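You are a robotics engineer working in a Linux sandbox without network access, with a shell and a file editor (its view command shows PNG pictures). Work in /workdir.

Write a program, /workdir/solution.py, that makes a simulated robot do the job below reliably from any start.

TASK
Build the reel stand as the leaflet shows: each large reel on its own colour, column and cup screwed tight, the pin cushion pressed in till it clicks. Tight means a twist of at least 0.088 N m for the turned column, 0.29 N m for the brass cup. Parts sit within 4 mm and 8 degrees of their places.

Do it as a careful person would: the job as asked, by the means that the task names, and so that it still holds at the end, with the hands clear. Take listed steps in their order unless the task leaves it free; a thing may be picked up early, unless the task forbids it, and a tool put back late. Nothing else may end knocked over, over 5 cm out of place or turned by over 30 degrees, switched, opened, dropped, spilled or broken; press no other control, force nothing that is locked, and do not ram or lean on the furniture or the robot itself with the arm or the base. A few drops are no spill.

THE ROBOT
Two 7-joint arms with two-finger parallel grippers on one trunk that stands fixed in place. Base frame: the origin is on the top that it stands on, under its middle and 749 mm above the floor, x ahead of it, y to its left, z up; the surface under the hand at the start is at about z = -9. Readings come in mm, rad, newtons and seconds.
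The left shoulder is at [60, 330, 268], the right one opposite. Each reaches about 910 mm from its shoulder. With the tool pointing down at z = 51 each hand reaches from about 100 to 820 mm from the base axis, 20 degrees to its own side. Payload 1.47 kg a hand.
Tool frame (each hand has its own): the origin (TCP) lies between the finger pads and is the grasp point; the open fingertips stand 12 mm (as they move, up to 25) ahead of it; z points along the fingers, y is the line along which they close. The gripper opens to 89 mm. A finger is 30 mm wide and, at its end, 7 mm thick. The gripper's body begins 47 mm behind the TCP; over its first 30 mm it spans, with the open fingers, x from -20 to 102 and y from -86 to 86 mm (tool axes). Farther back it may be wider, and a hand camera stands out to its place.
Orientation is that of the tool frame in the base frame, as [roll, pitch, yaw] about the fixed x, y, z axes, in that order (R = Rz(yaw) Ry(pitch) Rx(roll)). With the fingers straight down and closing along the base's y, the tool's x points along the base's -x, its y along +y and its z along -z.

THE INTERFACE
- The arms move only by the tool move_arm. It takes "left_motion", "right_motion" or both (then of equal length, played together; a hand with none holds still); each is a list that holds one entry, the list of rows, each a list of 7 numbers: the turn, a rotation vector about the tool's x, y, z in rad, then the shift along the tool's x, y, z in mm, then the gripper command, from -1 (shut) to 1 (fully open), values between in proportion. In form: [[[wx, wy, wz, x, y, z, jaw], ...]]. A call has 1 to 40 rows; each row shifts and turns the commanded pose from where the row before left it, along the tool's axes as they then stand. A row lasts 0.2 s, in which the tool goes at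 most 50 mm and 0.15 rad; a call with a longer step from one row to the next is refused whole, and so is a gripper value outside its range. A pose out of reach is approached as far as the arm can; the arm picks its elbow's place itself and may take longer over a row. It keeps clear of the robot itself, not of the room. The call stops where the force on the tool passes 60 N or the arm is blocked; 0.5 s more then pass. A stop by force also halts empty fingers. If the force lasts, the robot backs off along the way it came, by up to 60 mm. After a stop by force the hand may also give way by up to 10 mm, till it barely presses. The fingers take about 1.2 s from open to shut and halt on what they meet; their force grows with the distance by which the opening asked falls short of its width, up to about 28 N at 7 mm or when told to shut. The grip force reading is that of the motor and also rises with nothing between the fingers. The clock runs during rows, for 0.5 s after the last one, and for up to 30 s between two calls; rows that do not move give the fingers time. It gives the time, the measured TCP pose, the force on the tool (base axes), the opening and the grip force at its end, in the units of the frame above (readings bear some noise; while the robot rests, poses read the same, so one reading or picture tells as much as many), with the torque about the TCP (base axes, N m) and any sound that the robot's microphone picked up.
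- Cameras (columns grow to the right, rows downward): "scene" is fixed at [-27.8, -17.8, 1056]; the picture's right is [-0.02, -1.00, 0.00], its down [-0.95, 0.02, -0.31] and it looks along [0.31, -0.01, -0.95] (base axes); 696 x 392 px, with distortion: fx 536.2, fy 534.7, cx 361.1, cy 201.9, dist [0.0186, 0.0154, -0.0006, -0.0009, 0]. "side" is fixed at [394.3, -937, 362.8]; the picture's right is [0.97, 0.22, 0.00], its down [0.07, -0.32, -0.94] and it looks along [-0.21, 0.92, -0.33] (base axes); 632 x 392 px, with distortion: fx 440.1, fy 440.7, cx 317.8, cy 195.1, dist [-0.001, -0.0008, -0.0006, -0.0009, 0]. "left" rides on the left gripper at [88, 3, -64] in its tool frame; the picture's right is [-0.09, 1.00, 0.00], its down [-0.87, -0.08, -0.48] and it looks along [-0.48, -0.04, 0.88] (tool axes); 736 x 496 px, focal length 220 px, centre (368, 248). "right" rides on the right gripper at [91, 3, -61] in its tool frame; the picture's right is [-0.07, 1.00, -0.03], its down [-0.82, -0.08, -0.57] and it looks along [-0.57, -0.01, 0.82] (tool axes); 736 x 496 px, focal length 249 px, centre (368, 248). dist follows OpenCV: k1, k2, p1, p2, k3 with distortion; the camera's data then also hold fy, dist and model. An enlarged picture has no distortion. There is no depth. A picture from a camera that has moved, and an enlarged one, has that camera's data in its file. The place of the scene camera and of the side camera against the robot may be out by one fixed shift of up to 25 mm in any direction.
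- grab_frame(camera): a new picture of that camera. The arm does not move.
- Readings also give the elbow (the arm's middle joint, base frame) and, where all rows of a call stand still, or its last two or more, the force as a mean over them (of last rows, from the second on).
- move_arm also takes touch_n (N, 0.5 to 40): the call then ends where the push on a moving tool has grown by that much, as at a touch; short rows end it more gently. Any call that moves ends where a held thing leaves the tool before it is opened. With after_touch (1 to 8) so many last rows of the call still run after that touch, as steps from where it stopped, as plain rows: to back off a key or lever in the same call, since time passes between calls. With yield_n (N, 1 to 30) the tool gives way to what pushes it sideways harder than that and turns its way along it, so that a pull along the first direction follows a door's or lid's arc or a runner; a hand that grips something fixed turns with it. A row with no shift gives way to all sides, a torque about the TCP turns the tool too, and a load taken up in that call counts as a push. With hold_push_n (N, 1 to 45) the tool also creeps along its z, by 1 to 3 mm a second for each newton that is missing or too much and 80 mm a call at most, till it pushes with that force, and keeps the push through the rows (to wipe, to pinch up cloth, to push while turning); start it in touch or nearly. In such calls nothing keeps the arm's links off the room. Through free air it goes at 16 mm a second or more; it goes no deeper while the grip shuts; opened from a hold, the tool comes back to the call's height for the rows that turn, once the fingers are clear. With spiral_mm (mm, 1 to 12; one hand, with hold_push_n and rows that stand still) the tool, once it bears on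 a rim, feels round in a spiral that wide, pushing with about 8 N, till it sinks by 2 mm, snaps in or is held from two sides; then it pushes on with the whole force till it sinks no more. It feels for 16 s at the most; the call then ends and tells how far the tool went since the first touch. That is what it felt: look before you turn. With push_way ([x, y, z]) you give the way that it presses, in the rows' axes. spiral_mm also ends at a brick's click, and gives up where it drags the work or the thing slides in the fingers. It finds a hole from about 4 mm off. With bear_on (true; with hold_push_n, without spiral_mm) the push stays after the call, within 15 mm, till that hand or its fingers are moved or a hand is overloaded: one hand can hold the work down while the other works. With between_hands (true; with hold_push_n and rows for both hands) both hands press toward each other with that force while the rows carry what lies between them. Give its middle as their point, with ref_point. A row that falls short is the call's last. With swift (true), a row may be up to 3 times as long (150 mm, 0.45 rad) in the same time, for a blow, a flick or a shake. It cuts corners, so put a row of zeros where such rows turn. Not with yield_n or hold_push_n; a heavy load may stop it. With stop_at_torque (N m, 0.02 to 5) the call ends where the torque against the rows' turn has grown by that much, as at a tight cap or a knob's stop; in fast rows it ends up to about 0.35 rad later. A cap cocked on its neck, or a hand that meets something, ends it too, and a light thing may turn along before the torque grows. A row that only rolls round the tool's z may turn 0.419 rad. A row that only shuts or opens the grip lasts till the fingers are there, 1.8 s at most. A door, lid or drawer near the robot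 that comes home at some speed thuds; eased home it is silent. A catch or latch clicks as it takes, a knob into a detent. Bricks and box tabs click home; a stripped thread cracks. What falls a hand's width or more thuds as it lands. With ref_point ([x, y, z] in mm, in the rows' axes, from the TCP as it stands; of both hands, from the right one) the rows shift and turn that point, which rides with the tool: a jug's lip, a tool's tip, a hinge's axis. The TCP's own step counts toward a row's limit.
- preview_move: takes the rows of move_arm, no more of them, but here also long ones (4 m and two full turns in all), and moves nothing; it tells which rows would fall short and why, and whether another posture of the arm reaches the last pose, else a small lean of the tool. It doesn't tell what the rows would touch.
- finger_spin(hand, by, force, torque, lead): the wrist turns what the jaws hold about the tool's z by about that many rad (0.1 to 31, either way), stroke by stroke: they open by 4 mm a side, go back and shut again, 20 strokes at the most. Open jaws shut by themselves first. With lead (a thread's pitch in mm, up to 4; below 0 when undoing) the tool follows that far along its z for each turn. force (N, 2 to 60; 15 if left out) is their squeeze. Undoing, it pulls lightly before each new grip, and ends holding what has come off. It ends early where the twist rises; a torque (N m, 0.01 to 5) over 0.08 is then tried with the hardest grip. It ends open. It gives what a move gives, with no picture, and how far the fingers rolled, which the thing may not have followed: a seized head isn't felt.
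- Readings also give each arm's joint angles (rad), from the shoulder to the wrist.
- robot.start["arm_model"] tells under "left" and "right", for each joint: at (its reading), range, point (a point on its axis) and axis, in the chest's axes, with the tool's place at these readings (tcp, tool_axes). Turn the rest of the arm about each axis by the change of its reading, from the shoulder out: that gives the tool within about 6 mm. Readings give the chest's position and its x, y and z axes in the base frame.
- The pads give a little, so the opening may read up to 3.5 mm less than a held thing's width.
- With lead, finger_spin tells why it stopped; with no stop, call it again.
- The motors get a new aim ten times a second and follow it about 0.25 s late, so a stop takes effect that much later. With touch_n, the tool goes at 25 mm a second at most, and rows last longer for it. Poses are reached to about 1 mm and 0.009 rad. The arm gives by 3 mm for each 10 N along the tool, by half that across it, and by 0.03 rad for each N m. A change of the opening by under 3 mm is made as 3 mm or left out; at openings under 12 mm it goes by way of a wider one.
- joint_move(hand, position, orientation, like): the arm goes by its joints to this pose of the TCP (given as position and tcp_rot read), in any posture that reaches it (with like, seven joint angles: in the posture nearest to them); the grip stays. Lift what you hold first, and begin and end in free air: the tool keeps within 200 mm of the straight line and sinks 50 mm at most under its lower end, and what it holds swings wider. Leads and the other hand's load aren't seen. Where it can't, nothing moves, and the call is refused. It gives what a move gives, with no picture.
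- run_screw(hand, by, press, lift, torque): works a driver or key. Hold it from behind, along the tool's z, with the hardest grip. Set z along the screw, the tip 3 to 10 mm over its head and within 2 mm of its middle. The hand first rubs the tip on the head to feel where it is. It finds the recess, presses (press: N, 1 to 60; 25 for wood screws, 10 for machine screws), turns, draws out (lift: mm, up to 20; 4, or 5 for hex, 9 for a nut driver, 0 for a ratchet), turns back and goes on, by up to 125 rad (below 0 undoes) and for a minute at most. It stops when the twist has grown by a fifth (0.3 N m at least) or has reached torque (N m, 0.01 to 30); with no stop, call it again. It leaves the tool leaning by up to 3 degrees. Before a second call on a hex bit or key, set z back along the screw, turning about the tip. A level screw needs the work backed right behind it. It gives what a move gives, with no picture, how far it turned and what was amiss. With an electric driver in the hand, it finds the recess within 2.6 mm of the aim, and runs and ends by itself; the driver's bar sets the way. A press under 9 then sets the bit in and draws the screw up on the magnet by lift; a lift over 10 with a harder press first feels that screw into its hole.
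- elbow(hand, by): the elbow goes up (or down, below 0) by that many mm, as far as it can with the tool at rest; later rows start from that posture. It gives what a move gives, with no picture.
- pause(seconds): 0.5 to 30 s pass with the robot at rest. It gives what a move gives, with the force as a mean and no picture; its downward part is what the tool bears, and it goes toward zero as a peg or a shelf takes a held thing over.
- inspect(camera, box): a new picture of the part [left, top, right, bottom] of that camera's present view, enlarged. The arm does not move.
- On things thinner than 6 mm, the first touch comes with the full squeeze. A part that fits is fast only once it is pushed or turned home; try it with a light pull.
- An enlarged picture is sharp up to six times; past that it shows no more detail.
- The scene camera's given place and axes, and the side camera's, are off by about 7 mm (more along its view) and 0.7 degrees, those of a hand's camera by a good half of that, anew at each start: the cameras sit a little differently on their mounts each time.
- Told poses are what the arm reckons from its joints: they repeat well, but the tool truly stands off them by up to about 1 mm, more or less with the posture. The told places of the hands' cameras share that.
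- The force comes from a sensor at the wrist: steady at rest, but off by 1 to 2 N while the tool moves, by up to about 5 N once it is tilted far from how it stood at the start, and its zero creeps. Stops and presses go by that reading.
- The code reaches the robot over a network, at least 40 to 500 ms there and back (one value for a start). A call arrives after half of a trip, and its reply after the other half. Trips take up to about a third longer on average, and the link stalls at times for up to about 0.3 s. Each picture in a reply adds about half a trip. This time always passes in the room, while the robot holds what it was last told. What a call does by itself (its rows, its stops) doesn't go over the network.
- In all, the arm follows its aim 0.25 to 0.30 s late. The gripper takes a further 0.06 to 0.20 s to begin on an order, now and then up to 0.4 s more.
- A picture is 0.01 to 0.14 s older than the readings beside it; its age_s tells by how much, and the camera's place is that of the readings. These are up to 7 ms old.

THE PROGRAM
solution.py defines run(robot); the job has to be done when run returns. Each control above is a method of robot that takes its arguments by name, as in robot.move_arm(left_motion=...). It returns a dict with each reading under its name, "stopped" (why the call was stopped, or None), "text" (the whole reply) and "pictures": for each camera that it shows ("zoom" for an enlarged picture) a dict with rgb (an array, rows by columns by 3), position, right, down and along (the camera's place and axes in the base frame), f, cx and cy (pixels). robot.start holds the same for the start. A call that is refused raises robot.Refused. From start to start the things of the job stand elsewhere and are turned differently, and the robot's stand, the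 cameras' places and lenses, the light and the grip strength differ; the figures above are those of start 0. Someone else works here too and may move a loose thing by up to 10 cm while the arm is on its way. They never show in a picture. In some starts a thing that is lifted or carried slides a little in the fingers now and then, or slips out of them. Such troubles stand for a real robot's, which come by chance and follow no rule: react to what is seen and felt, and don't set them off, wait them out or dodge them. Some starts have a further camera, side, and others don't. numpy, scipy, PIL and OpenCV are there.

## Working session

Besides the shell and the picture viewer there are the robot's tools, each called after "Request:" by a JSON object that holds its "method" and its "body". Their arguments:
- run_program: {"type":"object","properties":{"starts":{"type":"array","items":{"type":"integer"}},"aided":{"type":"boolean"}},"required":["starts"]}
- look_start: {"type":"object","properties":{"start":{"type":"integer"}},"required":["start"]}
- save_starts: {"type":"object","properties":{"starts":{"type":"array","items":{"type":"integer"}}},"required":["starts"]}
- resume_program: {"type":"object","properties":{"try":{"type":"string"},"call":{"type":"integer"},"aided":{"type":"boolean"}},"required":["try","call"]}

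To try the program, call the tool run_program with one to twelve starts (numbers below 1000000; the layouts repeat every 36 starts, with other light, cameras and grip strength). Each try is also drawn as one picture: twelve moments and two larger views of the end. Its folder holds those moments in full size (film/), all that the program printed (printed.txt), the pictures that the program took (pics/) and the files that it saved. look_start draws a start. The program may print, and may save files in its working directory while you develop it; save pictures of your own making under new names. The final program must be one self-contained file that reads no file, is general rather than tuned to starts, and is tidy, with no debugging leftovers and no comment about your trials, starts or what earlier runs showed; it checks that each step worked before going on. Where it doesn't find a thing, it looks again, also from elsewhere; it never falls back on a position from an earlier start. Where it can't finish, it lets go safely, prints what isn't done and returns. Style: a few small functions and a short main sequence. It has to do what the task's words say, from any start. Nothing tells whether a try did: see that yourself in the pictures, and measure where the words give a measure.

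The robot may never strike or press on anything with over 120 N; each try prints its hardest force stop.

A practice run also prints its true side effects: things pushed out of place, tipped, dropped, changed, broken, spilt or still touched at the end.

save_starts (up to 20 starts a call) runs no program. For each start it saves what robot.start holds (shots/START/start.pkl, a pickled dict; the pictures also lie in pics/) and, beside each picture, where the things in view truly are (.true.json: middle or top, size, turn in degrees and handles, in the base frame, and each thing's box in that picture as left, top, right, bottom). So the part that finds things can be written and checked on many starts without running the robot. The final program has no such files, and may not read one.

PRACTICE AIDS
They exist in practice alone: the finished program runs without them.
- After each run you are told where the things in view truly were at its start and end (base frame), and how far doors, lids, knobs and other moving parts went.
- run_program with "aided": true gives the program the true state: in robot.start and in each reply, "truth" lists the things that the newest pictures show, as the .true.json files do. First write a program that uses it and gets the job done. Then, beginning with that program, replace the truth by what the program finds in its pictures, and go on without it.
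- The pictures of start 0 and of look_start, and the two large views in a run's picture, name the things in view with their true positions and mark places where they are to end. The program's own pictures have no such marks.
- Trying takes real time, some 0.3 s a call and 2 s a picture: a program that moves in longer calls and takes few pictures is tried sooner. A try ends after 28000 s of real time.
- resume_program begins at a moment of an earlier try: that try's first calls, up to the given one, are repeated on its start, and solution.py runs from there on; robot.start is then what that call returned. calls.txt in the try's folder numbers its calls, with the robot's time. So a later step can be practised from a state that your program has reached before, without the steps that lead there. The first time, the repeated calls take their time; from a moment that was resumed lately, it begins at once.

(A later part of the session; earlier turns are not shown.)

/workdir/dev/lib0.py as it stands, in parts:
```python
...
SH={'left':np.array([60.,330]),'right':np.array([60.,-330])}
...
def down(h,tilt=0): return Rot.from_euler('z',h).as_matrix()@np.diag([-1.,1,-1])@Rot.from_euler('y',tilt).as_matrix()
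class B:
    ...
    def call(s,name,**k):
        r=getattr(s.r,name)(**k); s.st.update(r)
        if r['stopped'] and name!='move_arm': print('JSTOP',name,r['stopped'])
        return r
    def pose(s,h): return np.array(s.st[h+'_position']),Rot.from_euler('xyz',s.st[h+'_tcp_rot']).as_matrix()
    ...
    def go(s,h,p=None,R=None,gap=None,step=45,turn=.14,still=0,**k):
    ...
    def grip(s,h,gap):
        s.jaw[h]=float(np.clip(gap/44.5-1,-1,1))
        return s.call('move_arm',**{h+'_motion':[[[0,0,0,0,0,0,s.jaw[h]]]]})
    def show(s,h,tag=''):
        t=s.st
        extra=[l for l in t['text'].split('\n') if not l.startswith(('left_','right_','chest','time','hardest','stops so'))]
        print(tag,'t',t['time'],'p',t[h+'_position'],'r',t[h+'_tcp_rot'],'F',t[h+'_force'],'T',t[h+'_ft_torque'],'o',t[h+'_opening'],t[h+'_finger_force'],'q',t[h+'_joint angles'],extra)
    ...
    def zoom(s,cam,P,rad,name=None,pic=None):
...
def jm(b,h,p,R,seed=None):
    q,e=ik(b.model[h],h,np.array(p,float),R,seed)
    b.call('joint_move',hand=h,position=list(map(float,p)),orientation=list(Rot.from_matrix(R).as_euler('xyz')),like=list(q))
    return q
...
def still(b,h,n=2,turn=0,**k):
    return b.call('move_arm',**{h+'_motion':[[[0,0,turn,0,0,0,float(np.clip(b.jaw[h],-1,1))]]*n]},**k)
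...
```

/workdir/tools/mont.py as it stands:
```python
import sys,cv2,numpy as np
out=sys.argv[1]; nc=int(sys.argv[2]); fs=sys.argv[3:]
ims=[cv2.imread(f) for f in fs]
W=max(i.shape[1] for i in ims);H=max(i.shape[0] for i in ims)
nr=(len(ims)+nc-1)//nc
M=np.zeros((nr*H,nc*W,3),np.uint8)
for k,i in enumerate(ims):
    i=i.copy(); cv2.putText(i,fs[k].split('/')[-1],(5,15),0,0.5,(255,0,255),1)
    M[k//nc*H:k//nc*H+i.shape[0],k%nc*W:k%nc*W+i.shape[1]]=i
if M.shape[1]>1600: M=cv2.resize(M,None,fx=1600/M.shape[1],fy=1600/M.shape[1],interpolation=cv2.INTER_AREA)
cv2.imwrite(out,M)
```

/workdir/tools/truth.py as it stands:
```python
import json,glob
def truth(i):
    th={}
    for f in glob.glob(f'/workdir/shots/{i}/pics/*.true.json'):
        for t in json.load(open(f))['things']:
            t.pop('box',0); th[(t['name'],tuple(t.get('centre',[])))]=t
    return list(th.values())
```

View /tmp/o3.png

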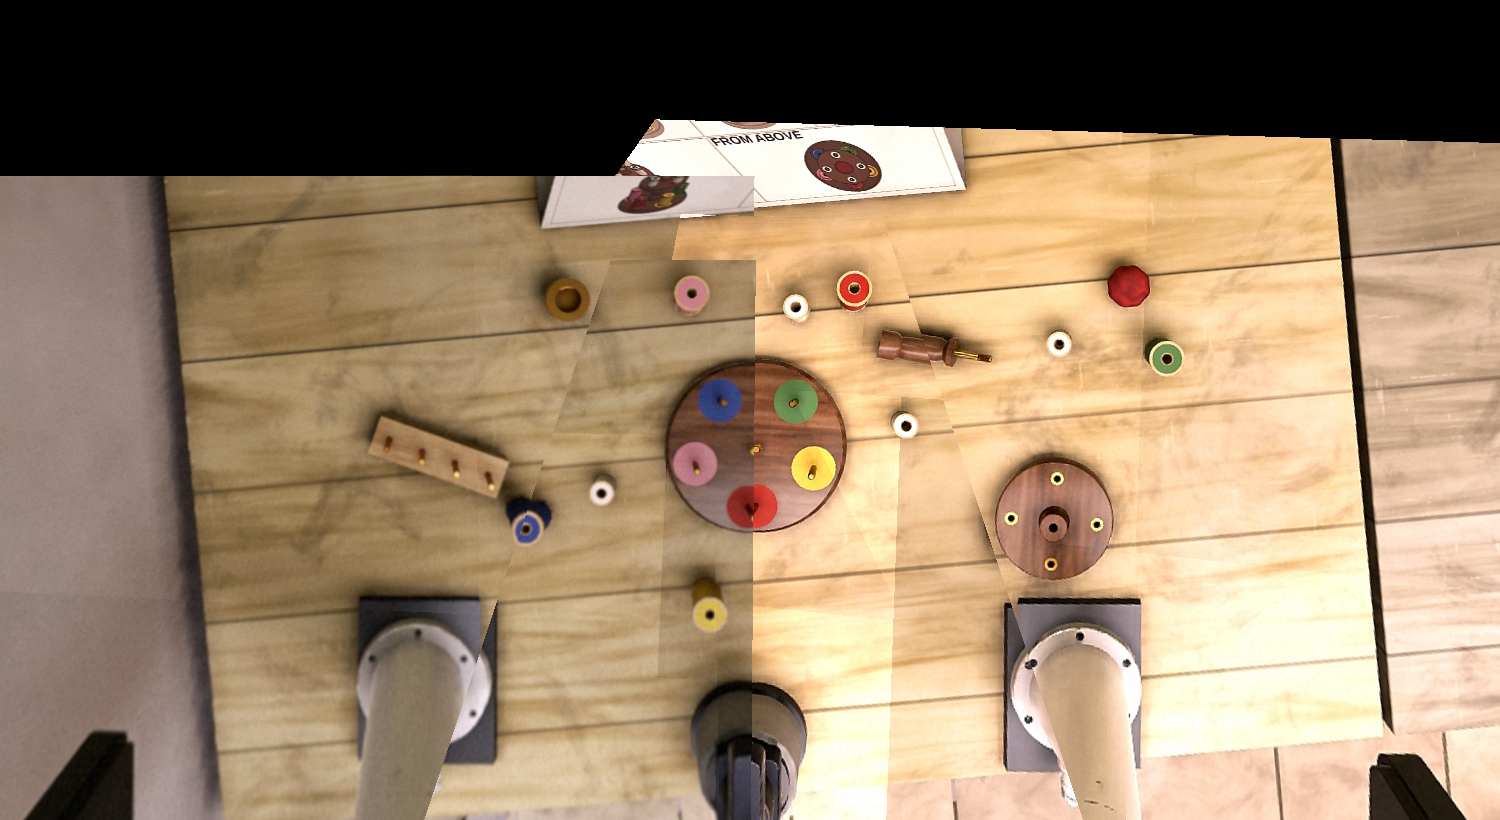

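View /tmp/o.png

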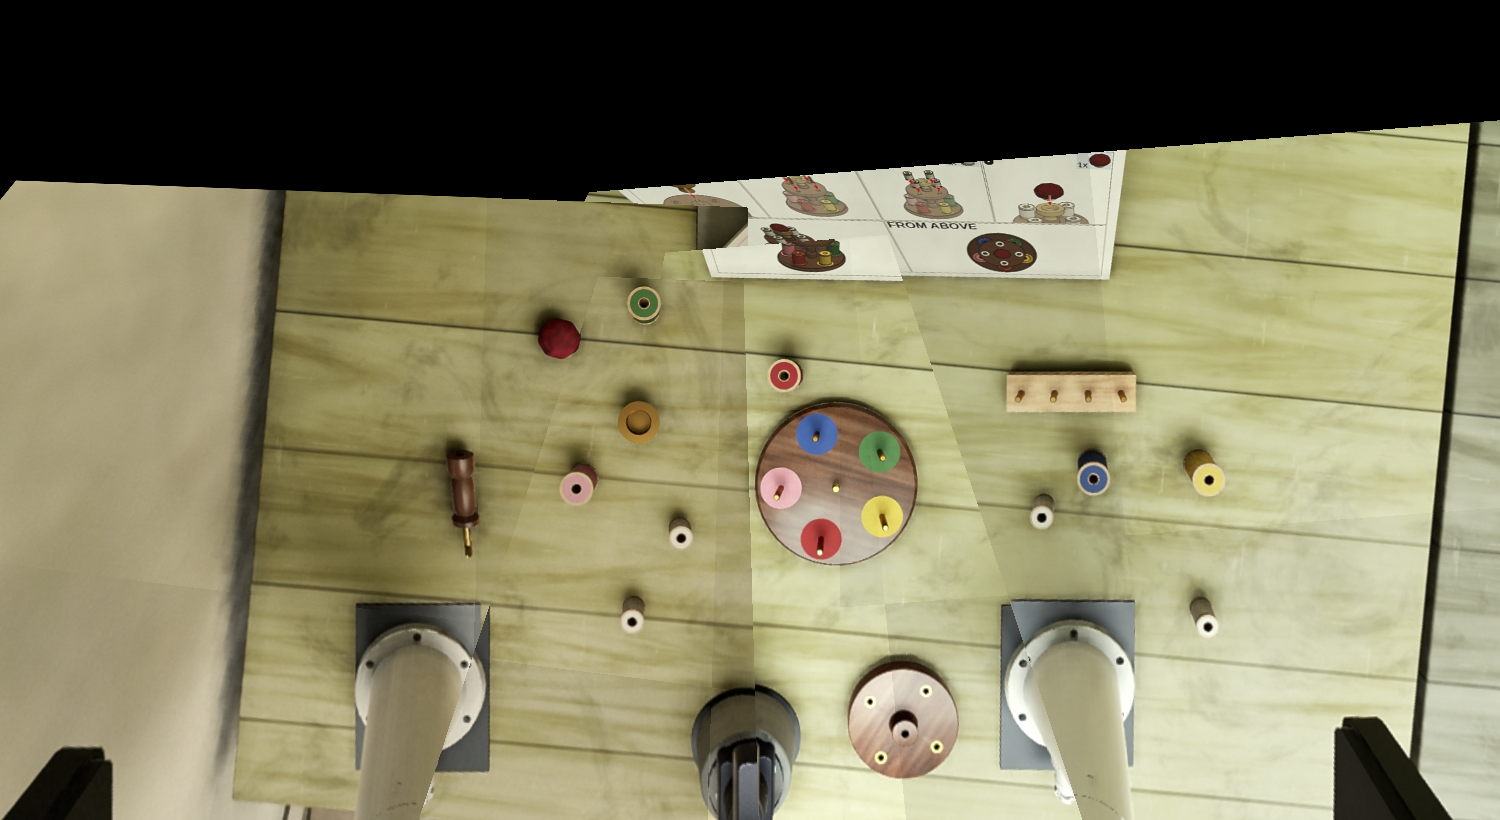

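```bash
cd /workdir/runs/011_start39; python3 /workdir/tools/mont.py /tmp/m1.png 3 own0.png own1.png b0.png a0.png c3.png sown0.png kown.png k0.png k3.png ../010_start39/tierown.png ../010_start39/cupown.png ../010_start39/t.png
```

```text
(no output)
```

View /tmp/m1.png

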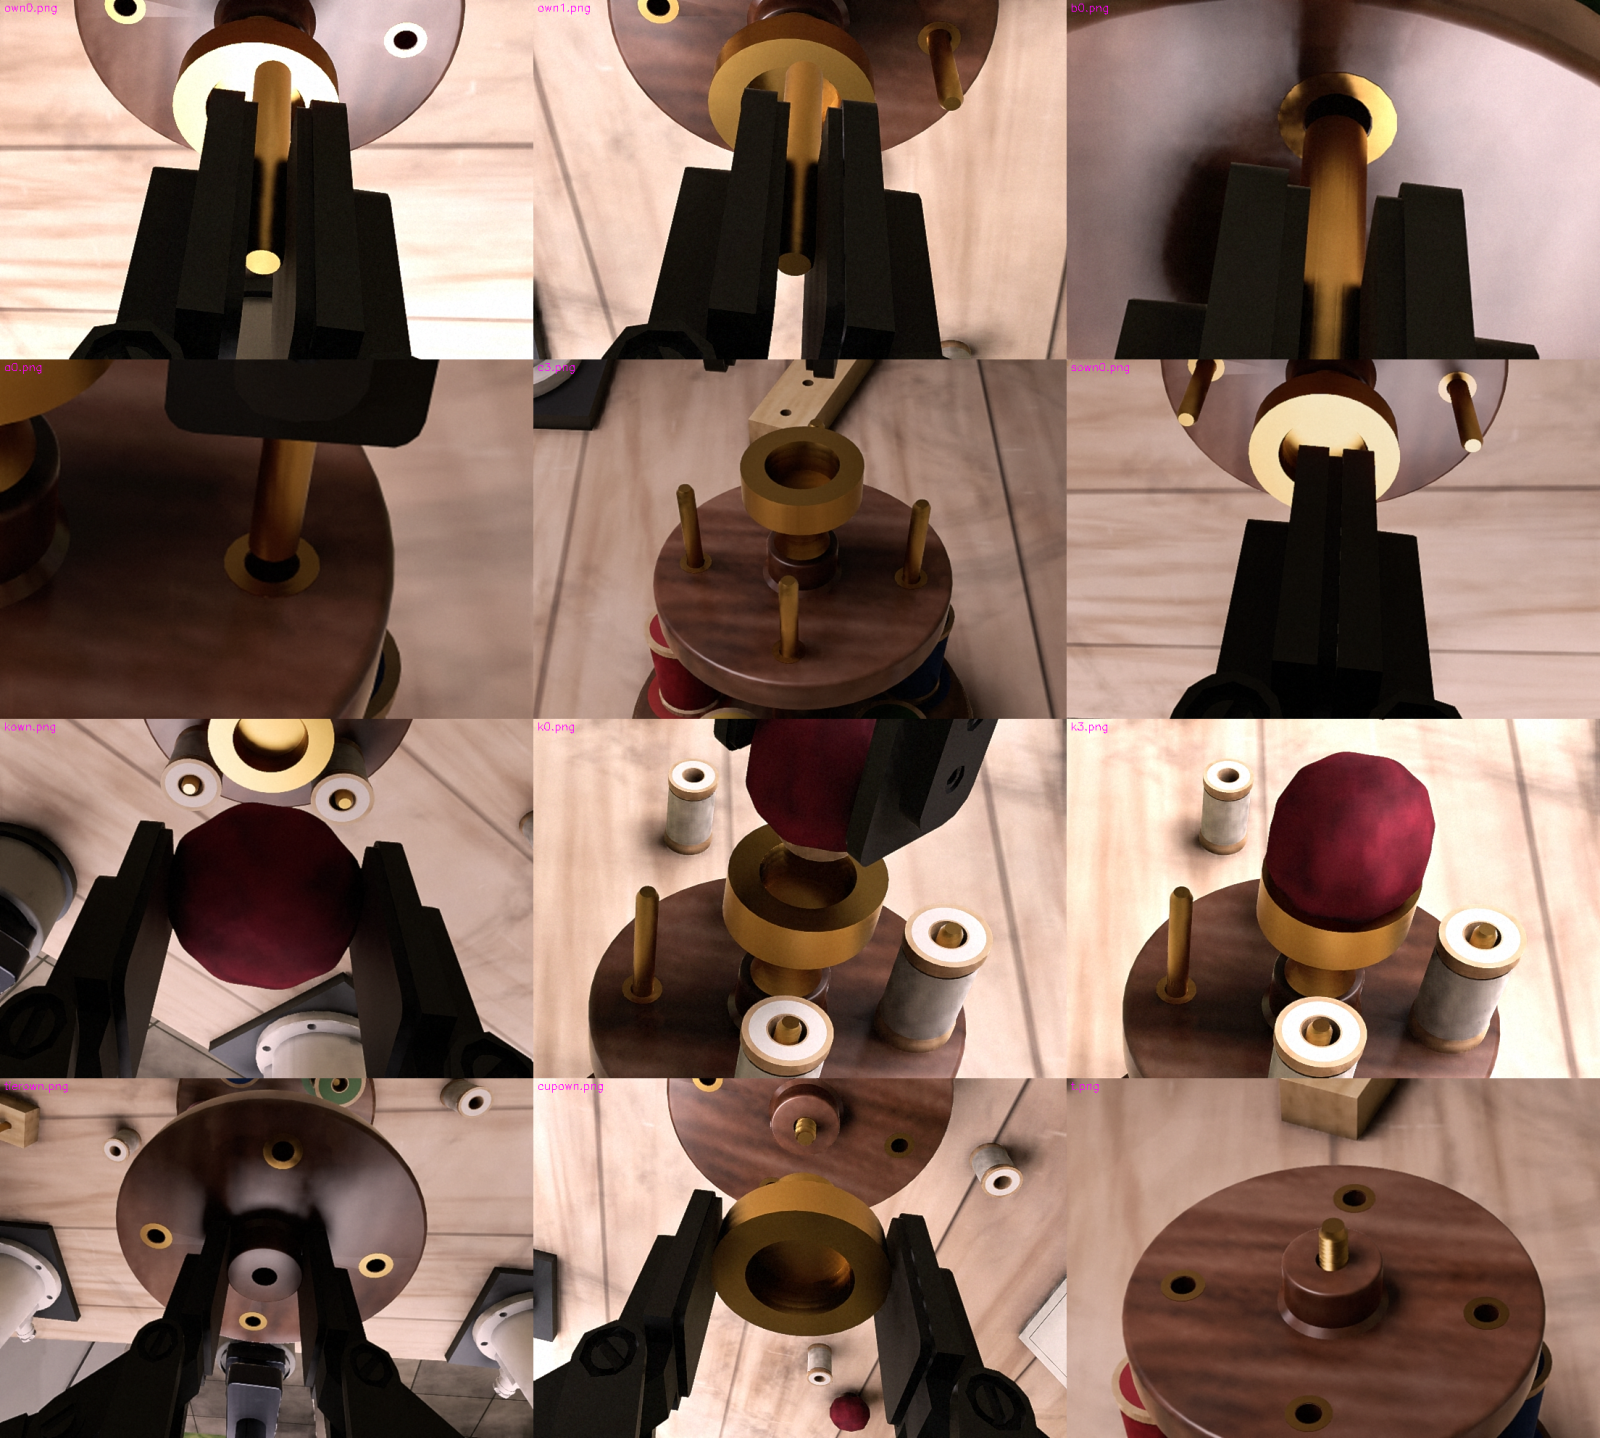

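```bash
cd /workdir; grep -E "TRUE (reel stand|turned|upper|brass cup)|^turn|^spin" runs/010_start39/printed.txt runs/011_start39/printed.txt | sed 's/ q \[.*//; s/runs.0//; s/_start39.printed.txt//' | cut -c1-200; cat runs/012_start39/printed.txt | cut -c1-120 | head -70
```

```text
10:turn t 158.9 p [307.6, -3.7, 86.0] r [3.136, -0.004, 0.018] F [-4.3, 3.7, 15.8] T [0.0, 0.05, 0.26] o 29.7 27.5
10:turn t 160.9 p [307.8, -3.7, 85.4] r [3.138, 0.0, -0.041] F [-4.4, 2.8, 15.3] T [0.08, 0.03, 0.38] o 29.7 27.3
10:   TRUE reel stand base [307.0, -3.0, 18.0] -98.0 0 [-9.0, 45.0] {'size': [181.0, 181.0, 54.0]}
10:   TRUE turned column [307.0, -3.0, 64.0] -45.0 0 [9.0, 119.0] {'size': [30.0, 30.0, 110.0]}
10:   TRUE reel stand base [307.0, -3.0, 18.0] -98.0 0 [-9.0, 45.0] {'size': [181.0, 181.0, 54.0]}
10:   TRUE turned column [307.0, -3.0, 64.0] -45.0 0 [9.0, 119.0] {'size': [30.0, 30.0, 110.0]}
10:   TRUE reel stand base [302.0, -2.0, 18.0] -97.0 0 [-9.0, 45.0] {'size': [181.0, 181.0, 54.0]}
10:   TRUE reel stand base [302.0, -2.0, 18.0] -97.0 0 [-9.0, 45.0] {'size': [181.0, 181.0, 54.0]}
10:   TRUE reel stand base [302.0, -2.0, 18.0] -97.0 0 [-9.0, 45.0] {'size': [181.0, 181.0, 54.0]}
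10:   TRUE reel stand base [303.0, 1.0, 18.0] -99.0 0 [-9.0, 45.0] {'size': [181.0, 181.0, 54.0]}
10:   TRUE reel stand base [304.0, 3.0, 18.0] -99.0 0 [-9.0, 45.0] {'size': [181.0, 181.0, 54.0]}
10:   TRUE upper tier [303.0, 3.0, 171.0] -4.0 1 [156.0, 187.0] {'size': [123.0, 123.0, 28.0]}
10:   TRUE reel stand base [304.0, 3.0, 18.0] -99.0 0 [-9.0, 45.0] {'size': [181.0, 181.0, 54.0]}
10:   TRUE upper tier [303.0, 2.0, 95.0] -4.0 1 [80.0, 111.0] {'size': [123.0, 123.0, 28.0]}
10:   TRUE turned column [304.0, 3.0, 64.0] -45.0 0 [9.0, 119.0] {'size': [30.0, 30.0, 110.0]}
10:   TRUE reel stand base [304.0, 3.0, 18.0] -99.0 0 [-9.0, 45.0] {'size': [181.0, 181.0, 54.0]}
10:   TRUE upper tier [303.0, 2.0, 95.0] -4.0 0 [81.0, 109.0] {'size': [123.0, 123.0, 28.0]}
10:turn t 449.4 p [306.7, 8.1, 151.7] r [3.138, 0.003, -0.876] F [-5.3, 1.3, 3.6] T [0.21, 0.11, 0.02] o 44.0 27.6
10:turn t 452.7 p [307.8, 7.1, 151.0] r [-3.14, 0.003, 2.761] F [-0.2, -0.7, 4.0] T [0.13, 0.06, 0.03] o 44.0 27.1
10:spin t 526.0 p [307.6, 6.9, 148.5] r [3.138, 0.017, -0.897] F [-0.1, -0.5, 0.0] T [0.09, 0.0, 0.0] o 66.4 0.0
10:   TRUE reel stand base [308.0, 8.0, 18.0] -99.0 0 [-9.0, 45.0] {'size': [181.0, 181.0, 54.0]}
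10:   TRUE upper tier [308.0, 7.0, 95.0] 6.0 0 [81.0, 109.0] {'size': [123.0, 123.0, 28.0]}
10:   TRUE turned column [308.0, 8.0, 64.0] -36.0 0 [9.0, 119.0] {'size': [30.0, 30.0, 110.0]}
11:turn t 536.8 p [308.4, 7.0, 144.9] r [3.141, -0.002, 0.014] F [-5.6, 6.5, 15.7] T [0.15, 0.14, 0.08] o 44.0 27.3
11:turn t 538.8 p [308.4, 6.9, 144.9] r [-3.142, -0.004, -0.051] F [-5.4, 6.6, 15.5] T [0.12, 0.18, 0.08] o 44.0 27.7
11:turn t 540.9 p [308.4, 6.8, 144.9] r [3.139, -0.004, -0.11] F [-4.7, 5.3, 13.6] T [0.16, 0.14, 0.07] o 44.0 27.8
11:turn t 542.9 p [309.1, 6.7, 144.6] r [3.14, -0.004, -0.161] F [-3.6, 6.4, 16.3] T [0.14, 0.13, 0.31] o 43.5 27.0
11:turn t 544.9 p [309.4, 6.4, 143.4] r [3.138, -0.007, -0.222] F [-3.1, 5.9, 14.7] T [0.11, 0.03, 0.26] o 43.5 26.5
11:turn t 546.9 p [309.7, 6.1, 142.7] r [-3.138, -0.005, -0.288] F [-3.7, 7.2, 16.7] T [0.08, 0.03, 0.12] o 42.9 24.6
11:turn t 549.0 p [309.7, 5.9, 142.1] r [3.14, -0.01, -0.34] F [-1.5, 4.1, 15.2] T [0.16, 0.12, 0.43] o 42.4 24.1
11:   TRUE reel stand base [308.0, 7.0, 18.0] -100.0 0 [-9.0, 45.0] {'size': [181.0, 181.0, 54.0]}
11:   TRUE upper tier [308.0, 6.0, 95.0] -5.0 0 [81.0, 109.0] {'size': [123.0, 123.0, 28.0]}
11:   TRUE turned column [308.0, 7.0, 64.0] -46.0 0 [9.0, 119.0] {'size': [30.0, 30.0, 110.0]}
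11:   TRUE reel stand base [308.0, 7.0, 18.0] -100.0 0 [-9.0, 45.0] {'size': [181.0, 181.0, 54.0]}
11:   TRUE upper tier [308.0, 6.0, 95.0] -4.0 0 [81.0, 109.0] {'size': [123.0, 123.0, 28.0]}
11:   TRUE turned column [308.0, 7.0, 64.0] -46.0 0 [9.0, 119.0] {'size': [30.0, 30.0, 110.0]}
11:   TRUE reel stand base [308.0, 7.0, 18.0] -100.0 0 [-9.0, 45.0] {'size': [181.0, 181.0, 54.0]}
11:   TRUE reel stand base [308.0, 7.0, 18.0] -100.0 0 [-9.0, 45.0] {'size': [181.0, 181.0, 54.0]}
11:   TRUE reel stand base [308.0, 7.0, 18.0] -100.0 0 [-9.0, 45.0] {'size': [181.0, 181.0, 54.0]}
11:   TRUE reel stand base [308.0, 7.0, 18.0] -100.0 0 [-9.0, 45.0] {'size': [181.0, 181.0, 54.0]}
11:   TRUE reel stand base [308.0, 7.0, 18.0] -100.0 0 [-9.0, 45.0] {'size': [181.0, 181.0, 54.0]}
11:   TRUE reel stand base [308.0, 7.0, 18.0] -100.0 0 [-9.0, 45.0] {'size': [181.0, 181.0, 54.0]}
11:   TRUE reel stand base [308.0, 7.0, 18.0] -100.0 0 [-9.0, 45.0] {'size': [181.0, 181.0, 54.0]}
11:   TRUE reel stand base [308.0, 7.0, 18.0] -100.0 0 [-9.0, 45.0] {'size': [181.0, 181.0, 54.0]}
11:   TRUE upper tier [309.0, 7.0, 95.0] -3.0 0 [81.0, 109.0] {'size': [123.0, 123.0, 28.0]}
hold t 159.1 p [323.1, -90.8, 30.2] r [2.44, 0.0, -2.963] F [-4.6, -5.2, 19.8] T [0.09, 0.11, -0.03] o 0.0 16.2 q [2.054
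grip t 162.6 p [307.0, -3.9, 88.2] r [3.14, -0.002, -0.628] F [-0.7, -1.3, 0.1] T [0.07, 0.0, -0.02] o 29.7 27.3 q [0.55
-37.5 0.45 29.7 [-0.7, -1.2, 0.0] 
   TRUE reel stand base [307.0, -3.0, 18.0] -98.0 0 [-9.0, 45.0] {'size': [181.0, 181.0, 54.0]}
   TRUE turned column [307.0, -3.0, 64.0] -45.0 0 [9.0, 119.0] {'size': [30.0, 30.0, 110.0]}
-36.3 -0.09 29.7 [0.0, 0.0, 0.0] 
-34.0 -0.09 29.7 [0.1, 0.0, -0.1] 
-31.5 -0.08 29.7 [-0.2, 0.3, 0.1] 
-29.6 -0.07 29.7 [-0.3, -0.1, 0.0] 
-27.0 -0.06 29.7 [0.0, -0.1, -0.1] 
-24.9 -0.08 29.7 [0.1, 0.0, -0.2] 
   TRUE reel stand base [307.0, -3.0, 18.0] -98.0 0 [-9.0, 45.0] {'size': [181.0, 181.0, 54.0]}
   TRUE turned column [307.0, -3.0, 64.0] -32.0 0 [9.0, 119.0] {'size': [30.0, 30.0, 110.0]}
-16.1 -0.02 29.7 [0.0, -0.3, -0.1] 
-7.3 0.02 29.7 [-0.4, -0.1, 0.0] 
1.3 0.01 29.7 [-0.4, -0.3, 0.0] 
9.9 0.0 29.7 [-0.3, -0.3, -0.1] 
18.2 0.02 29.7 [-0.5, -0.2, 0.1] 
26.8 0.02 29.7 [-0.6, -0.4, 0.3] 
35.7 0.02 29.7 [0.0, -0.5, 0.0] 
43.9 0.01 29.7 [-0.4, -0.3, -0.1] 
   TRUE reel stand base [307.0, -3.0, 18.0] -98.0 0 [-9.0, 45.0] {'size': [181.0, 181.0, 54.0]}
   TRUE turned column [307.0, -3.0, 64.0] 37.0 0 [9.0, 120.0] {'size': [30.0, 30.0, 110.0]}
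38.6 -0.01 29.7 [-0.4, -0.2, 0.1] 
33.0 -0.01 29.7 [-0.2, -0.3, -0.1] 
27.1 -0.01 29.7 [-0.2, -0.3, 0.0] 
21.4 -0.01 29.7 [-0.4, 0.2, 0.0] 
15.6 -0.01 29.7 [-0.2, -0.2, 0.3] 
10.0 -0.02 29.7 [0.0, -0.4, -0.1] 
4.2 -0.01 29.7 [-0.1, -0.1, 0.1] 
-1.6 -0.02 29.7 [-0.4, -0.6, 0.3] 
-7.1 0.0 29.7 [-0.5, -0.6, 0.3] 
-12.7 0.01 29.7 [-0.1, -0.6, 0.2] 
-18.5 0.04 29.7 [-0.3, -0.5, 0.2] 
-24.5 0.05 29.7 [-0.3, -0.4, 0.1] 
-30.0 0.07 29.7 [0.0, -0.6, 0.1] 
-35.5 0.07 29.7 [-0.1, -0.4, -0.1] 
-40.8 0.46 29.7 [-0.2, -1.4, 0.2] 
   TRUE reel stand base [307.0, -3.0, 18.0] -98.0 0 [-9.0, 45.0] {'size': [181.0, 181.0, 54.0]}
   TRUE turned column [307.0, -3.0, 64.0] -45.0 0 [9.0, 119.0] {'size': [30.0, 30.0, 110.0]}
-43.0 0.41 29.7 [-0.5, -0.9, 0.2] 
-45.3 0.41 29.7 [-0.3, -1.0, 0.3] 
-48.0 0.32 29.7 [-0.9, -0.7, 0.0] 
-50.3 0.31 29.7 [0.0, -0.7, 0.1] 
-52.3 0.37 29.7 [-0.1, -0.7, 0.3] 
-54.7 0.41 29.7 [-0.4, -0.9, -0.2] 
-56.8 0.42 29.7 [0.6, -2.5, 0.1] 
-59.4 0.44 29.7 [-0.5, -0.7, 0.3] 
-61.6 0.41 29.7 [-0.5, -0.8, 0.2] 
-64.1 0.38 29.7 [-0.5, -0.8, 0.3] 
-66.3 0.36 29.7 [-0.1, -0.3, 0.1] 
-68.5 0.34 29.7 [-0.4, -0.7, 0.1] 
   TRUE reel stand base [307.0, -3.0, 18.0] -98.0 0 [-9.0, 45.0] {'size': [181.0, 181.0, 54.0]}
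   TRUE turned column [307.0, -3.0, 64.0] -45.0 0 [9.0, 119.0] {'size': [30.0, 30.0, 110.0]}
-67.1 -0.09 29.7 [-0.4, -0.6, -0.1] 
-64.6 -0.1 29.7 [-0.4, -0.4, 0.0] 
-62.7 -0.11 29.7 [-0.1, 0.0, 0.1] 
-60.2 -0.07 29.7 [0.1, -0.5, -0.1] 
-57.8 -0.07 29.7 [0.0, -0.1, -0.1] 
-55.4 -0.07 29.7 [-0.2, -0.2, 0.3] 
-53.3 -0.07 29.7 [0.3, -0.4, -0.1] 
-50.8 -0.04 29.7 [0.1, -0.1, 0.2] 
   TRUE reel stand base [307.0, -3.0, 18.0] -98.0 0 [-9.0, 45.0] {'size': [181.0, 181.0, 54.0]}
   TRUE turned column [307.0, -3.0, 64.0] -27.0 0 [9.0, 119.0] {'size': [30.0, 30.0, 110.0]}
```

```bash
cd /workdir; python3 - <<'E'
import pickle,numpy as np
np.set_printoptions(precision=3,suppress=True,linewidth=160)
s=pickle.load(open('shots/3/start.pkl','rb'))
print([k for k in s])
m=s['arm_model']['left']
for k in m: print(k,np.array(m[k]))
print(np.array(s['arm_model']['right']['axis']))
import sys; sys.path.insert(0,'tools')
from truth import truth
for i in range(36):
    T=truth(i); b=[t for t in T if 'base' in t['name']]
    c=np.array(b[0]['centre'][:2]) if b else None
    print(i,len(T),c,b[0]['size'][0],b[0]['yaw'],round(np.linalg.norm(c-[60,330])),round(np.linalg.norm(c-[60,-330])),sorted(set(t['name'] for t in T if not any(k in t['name'] for k in ('reel','brass pin','tier','column')))))
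E
```

```text
['stopped', 'text', 'time', 'left_position', 'left_tcp_rot', 'left_force', 'left_ft_torque', 'left_opening', 'left_finger_force', 'left_joint angles', 'left_elbow', 'right_position', 'right_tcp_rot', 'right_force', 'right_ft_torque', 'right_opening', 'right_finger_force', 'right_joint angles', 'right_elbow', 'chest position', 'chest axes', 'pictures', 'arm_model']
at [ 1.255 -0.522 -0.782  2.287 -0.378  1.264 -2.478]
range [[-3.054  3.054]
 [-2.025  2.059]
 [-3.054  3.054]
 [-0.052  3.159]
 [-3.054  3.054]
 [-1.658  3.107]
 [-3.054  3.054]]
point [[ 60.  330.    0. ]
 [ 60.  330.    0. ]
 [ 14.7 468.9 254. ]
 [ 59.8 449.7 272.6]
 [351.8 257.6 237.9]
 [351.8 257.6 237.9]
 [411.7 210.9 140.9]]
axis [[ 0.     0.    -1.   ]
 [ 0.951  0.31   0.   ]
 [ 0.155 -0.474 -0.867]
 [ 0.485  0.801 -0.351]
 [-0.751  0.587  0.302]
 [ 0.616  0.787  0.001]
 [-0.001 -0.001  1.   ]]
slides [False False False False False False False]
tcp [411.7 210.9  -8.9]
tool_axes [[-1.     0.001 -0.001]
 [ 0.001  1.     0.001]
 [ 0.001  0.001 -1.   ]]
[[ 0.     0.     1.   ]
 [-0.346  0.938  0.   ]
 [-0.044 -0.016  0.999]
 [-0.446  0.895 -0.005]
 [ 0.849  0.422 -0.319]
 [-0.445  0.895 -0.002]
 [ 0.002 -0.001 -1.   ]]
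0 16 [267.  66.] 192.0 -102.0 335 447 []
1 16 [262.  64.] 179.0 -85.0 334 443 []
2 16 [377. 119.] 174.0 -167.0 381 550 []
3 16 [309.  -6.] 181.0 -93.0 418 409 []
4 16 [182. 133.] 183.0 154.0 232 479 []
5 16 [284.  55.] 179.0 -78.0 355 445 []
6 16 [302.  23.] 184.0 -74.0 391 428 []
7 16 [ 314. -106.] 178.0 -95.0 505 339 []
8 16 [308. -30.] 177.0 -83.0 437 389 []
9 16 [258.  39.] 171.0 -95.0 352 419 []
10 16 [314.  69.] 173.0 -17.0 364 473 []
11 16 [304.  24.] 171.0 -119.0 391 430 []
12 16 [278. 111.] 194.0 -96.0 309 492 []
13 16 [290.  93.] 174.0 -79.0 330 481 []
14 16 [289. -27.] 184.0 -101.0 424 380 []
15 16 [348.  56.] 178.0 -102.0 398 482 []
16 16 [253. -68.] 184.0 -169.0 442 325 []
17 16 [327.  17.] 182.0 -96.0 411 438 []
18 16 [246. 176.] 182.0 -88.0 241 539 []
19 16 [214.  42.] 190.0 107.0 327 403 []
20 16 [193. 145.] 166.0 -166.0 228 493 []
21 16 [308. -31.] 191.0 -92.0 438 388 []
22 16 [272. -41.] 188.0 -73.0 427 358 []
23 16 [319.   7.] 179.0 -96.0 414 425 []
24 16 [268. -90.] 168.0 -105.0 469 318 []
25 16 [313.  12.] 193.0 -94.0 406 425 ['brass cup']
26 16 [295.  87.] 172.0 -86.0 338 479 []
27 16 [255. 122.] 188.0 77.0 285 492 []
28 16 [270.  60.] 187.0 -97.0 342 443 []
29 16 [273.  69.] 177.0 121.0 337 452 []
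30 16 [ 233. -126.] 187.0 -133.0 488 267 []
31 16 [254.  21.] 168.0 96.0 365 401 []
32 16 [279. 170.] 179.0 -7.0 271 546 []
33 16 [271. -73.] 177.0 -101.0 455 333 []
34 16 [320. 165.] 189.0 -92.0 308 559 []
35 16 [295.   9.] 181.0 -92.0 398 412 []
```

```bash
cd /workdir; python3 - <<'E'
import pickle,cv2,numpy as np
fs=[]
for r in ('007_start3','007_start60'):
    D=pickle.load(open(f'runs/{r}/data.pkl','rb'))
    print(len(D['cal']),[ (round(p['f']),p['rgb'].shape) for p in D['cal']][:3], D['cal'][0].keys())
    for i in (1,4,8):
        f=f'/tmp/{r}_{i}.png'; cv2.imwrite(f,D['cal'][i]['rgb'][:,:,::-1]); fs.append(f)
import os; os.system('python3 tools/mont.py /tmp/m1.png 3 '+' '.join(fs))
E
```

```text
12 [(736, (496, 736, 3)), (514, (496, 736, 3)), (517, (496, 736, 3))] dict_keys(['position', 'right', 'down', 'along', 'f', 'cx', 'cy', 'age_s', 'rgb', 'hand', 'pose'])
11 [(718, (496, 736, 3)), (501, (496, 736, 3)), (501, (496, 736, 3))] dict_keys(['position', 'right', 'down', 'along', 'f', 'cx', 'cy', 'age_s', 'rgb', 'hand', 'pose'])
```

View /tmp/m1.png

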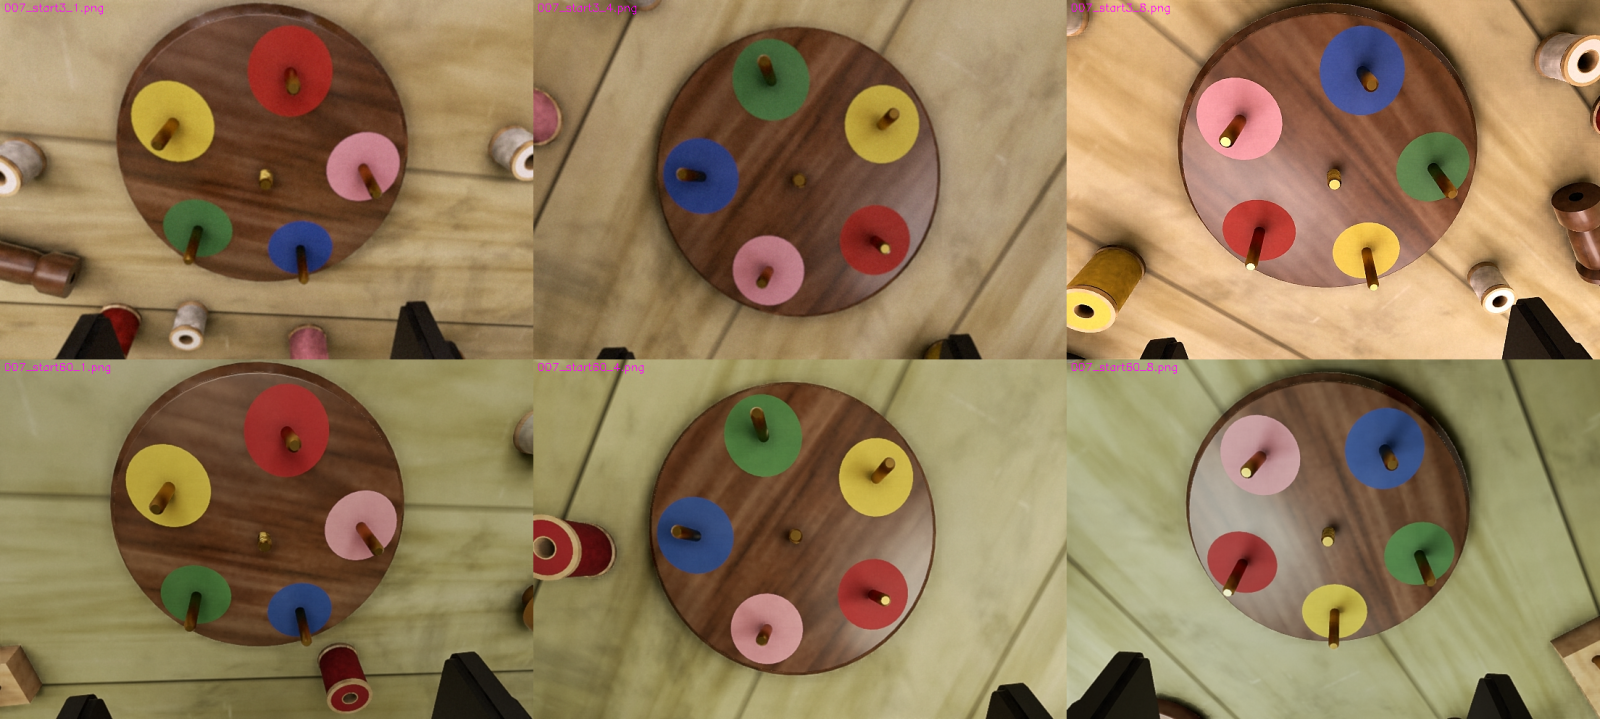

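```bash
cd /workdir; cat > dev/e9.py <<'E'
def run(robot):
    b=B(robot); b.model=robot.start['arm_model']; out={'survey':[],'cal':[],'truth':{},'touch':{}}
    t0=time.time()
    for h in SH:
        p,R=b.pose(h); b.go(h,[min(p[0],420),p[1],380])
    park={h:np.array([350,np.sign(SH[h][1])*360,400]) for h in SH}
    for h in sorted(SH,key=lambda h:-abs(b.pose(h)[0][1])): jm(b,h,park[h],down(np.pi))
    def keep(z,h,lst):
        z['hand']=h; z['pose']=b.pose(h); out[lst].append(z)
        for t in b.st.get('truth',[]): out['truth'].setdefault((t['name'],tuple(t['centre'])),t)
    for h in SH:
        sg=np.sign(SH[h][1])
        for x,y,tl in ((350,360,0),(400,360,.35),(400,110,.35),(310,110,0)):
            b.go(h,[x,sg*y,400],down(np.pi,tl))
            keep(b.call('inspect',camera=h,box=[194,50,542,284])['pictures']['zoom'],h,'survey')
        b.go(h,park[h])
    base=[np.array(t['centre']) for t in out['truth'].values() if t['name']=='reel stand base'][0]
    for h in SH:
        az=np.arctan2(*(base[:2]-SH[h])[::-1])
        for d,z,tl in ((0,280,0),(0,170,.4),(0,170,-.3),(-2.1,140,0),(0,140,0),(2.1,140,0)):
            R=down(az+np.pi+d,tl)
            if z==280: jm(b,h,[*base[:2],0]-R[:,2]*z,R)
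            else: b.go(h,[*base[:2],0]-R[:,2]*z,R)
            keep(b.zoom(h,[*base[:2],15],100),h,'cal')
        R=down(az+np.pi); p=base+R[:,1]*30
        b.go(h,[*p[:2],140],R,gap=0); b.go(h,p+[0,0,25],R,step=25); still(b,h,12,hold_push_n=4); b.show(h,'touch'); out['touch'][h]=b.pose(h)
        still(b,h,8,hold_push_n=10); b.show(h,'touch')
        b.go(h,[*p[:2],200]); b.grip(h,89)
        if h=='right':
            L=[t for t in out['truth'].values() if 'leaf' in t['name']]
            if L:
                c=np.array(L[0]['centre']); print(L[0])
                try:
                    jm(b,h,[300,c[1]-30,300],down(.9,.1)); b.zoom(h,c,190,'leaf')
                except robot.Refused as e: print(e)
        jm(b,h,park[h],down(np.pi))
    pickle.dump(out,open('data.pkl','wb'))
    print('real',time.time()-t0,b.st['time'])
E
cat dev/lib0.py dev/e9.py > solution.py
```

```text
(no output)
```

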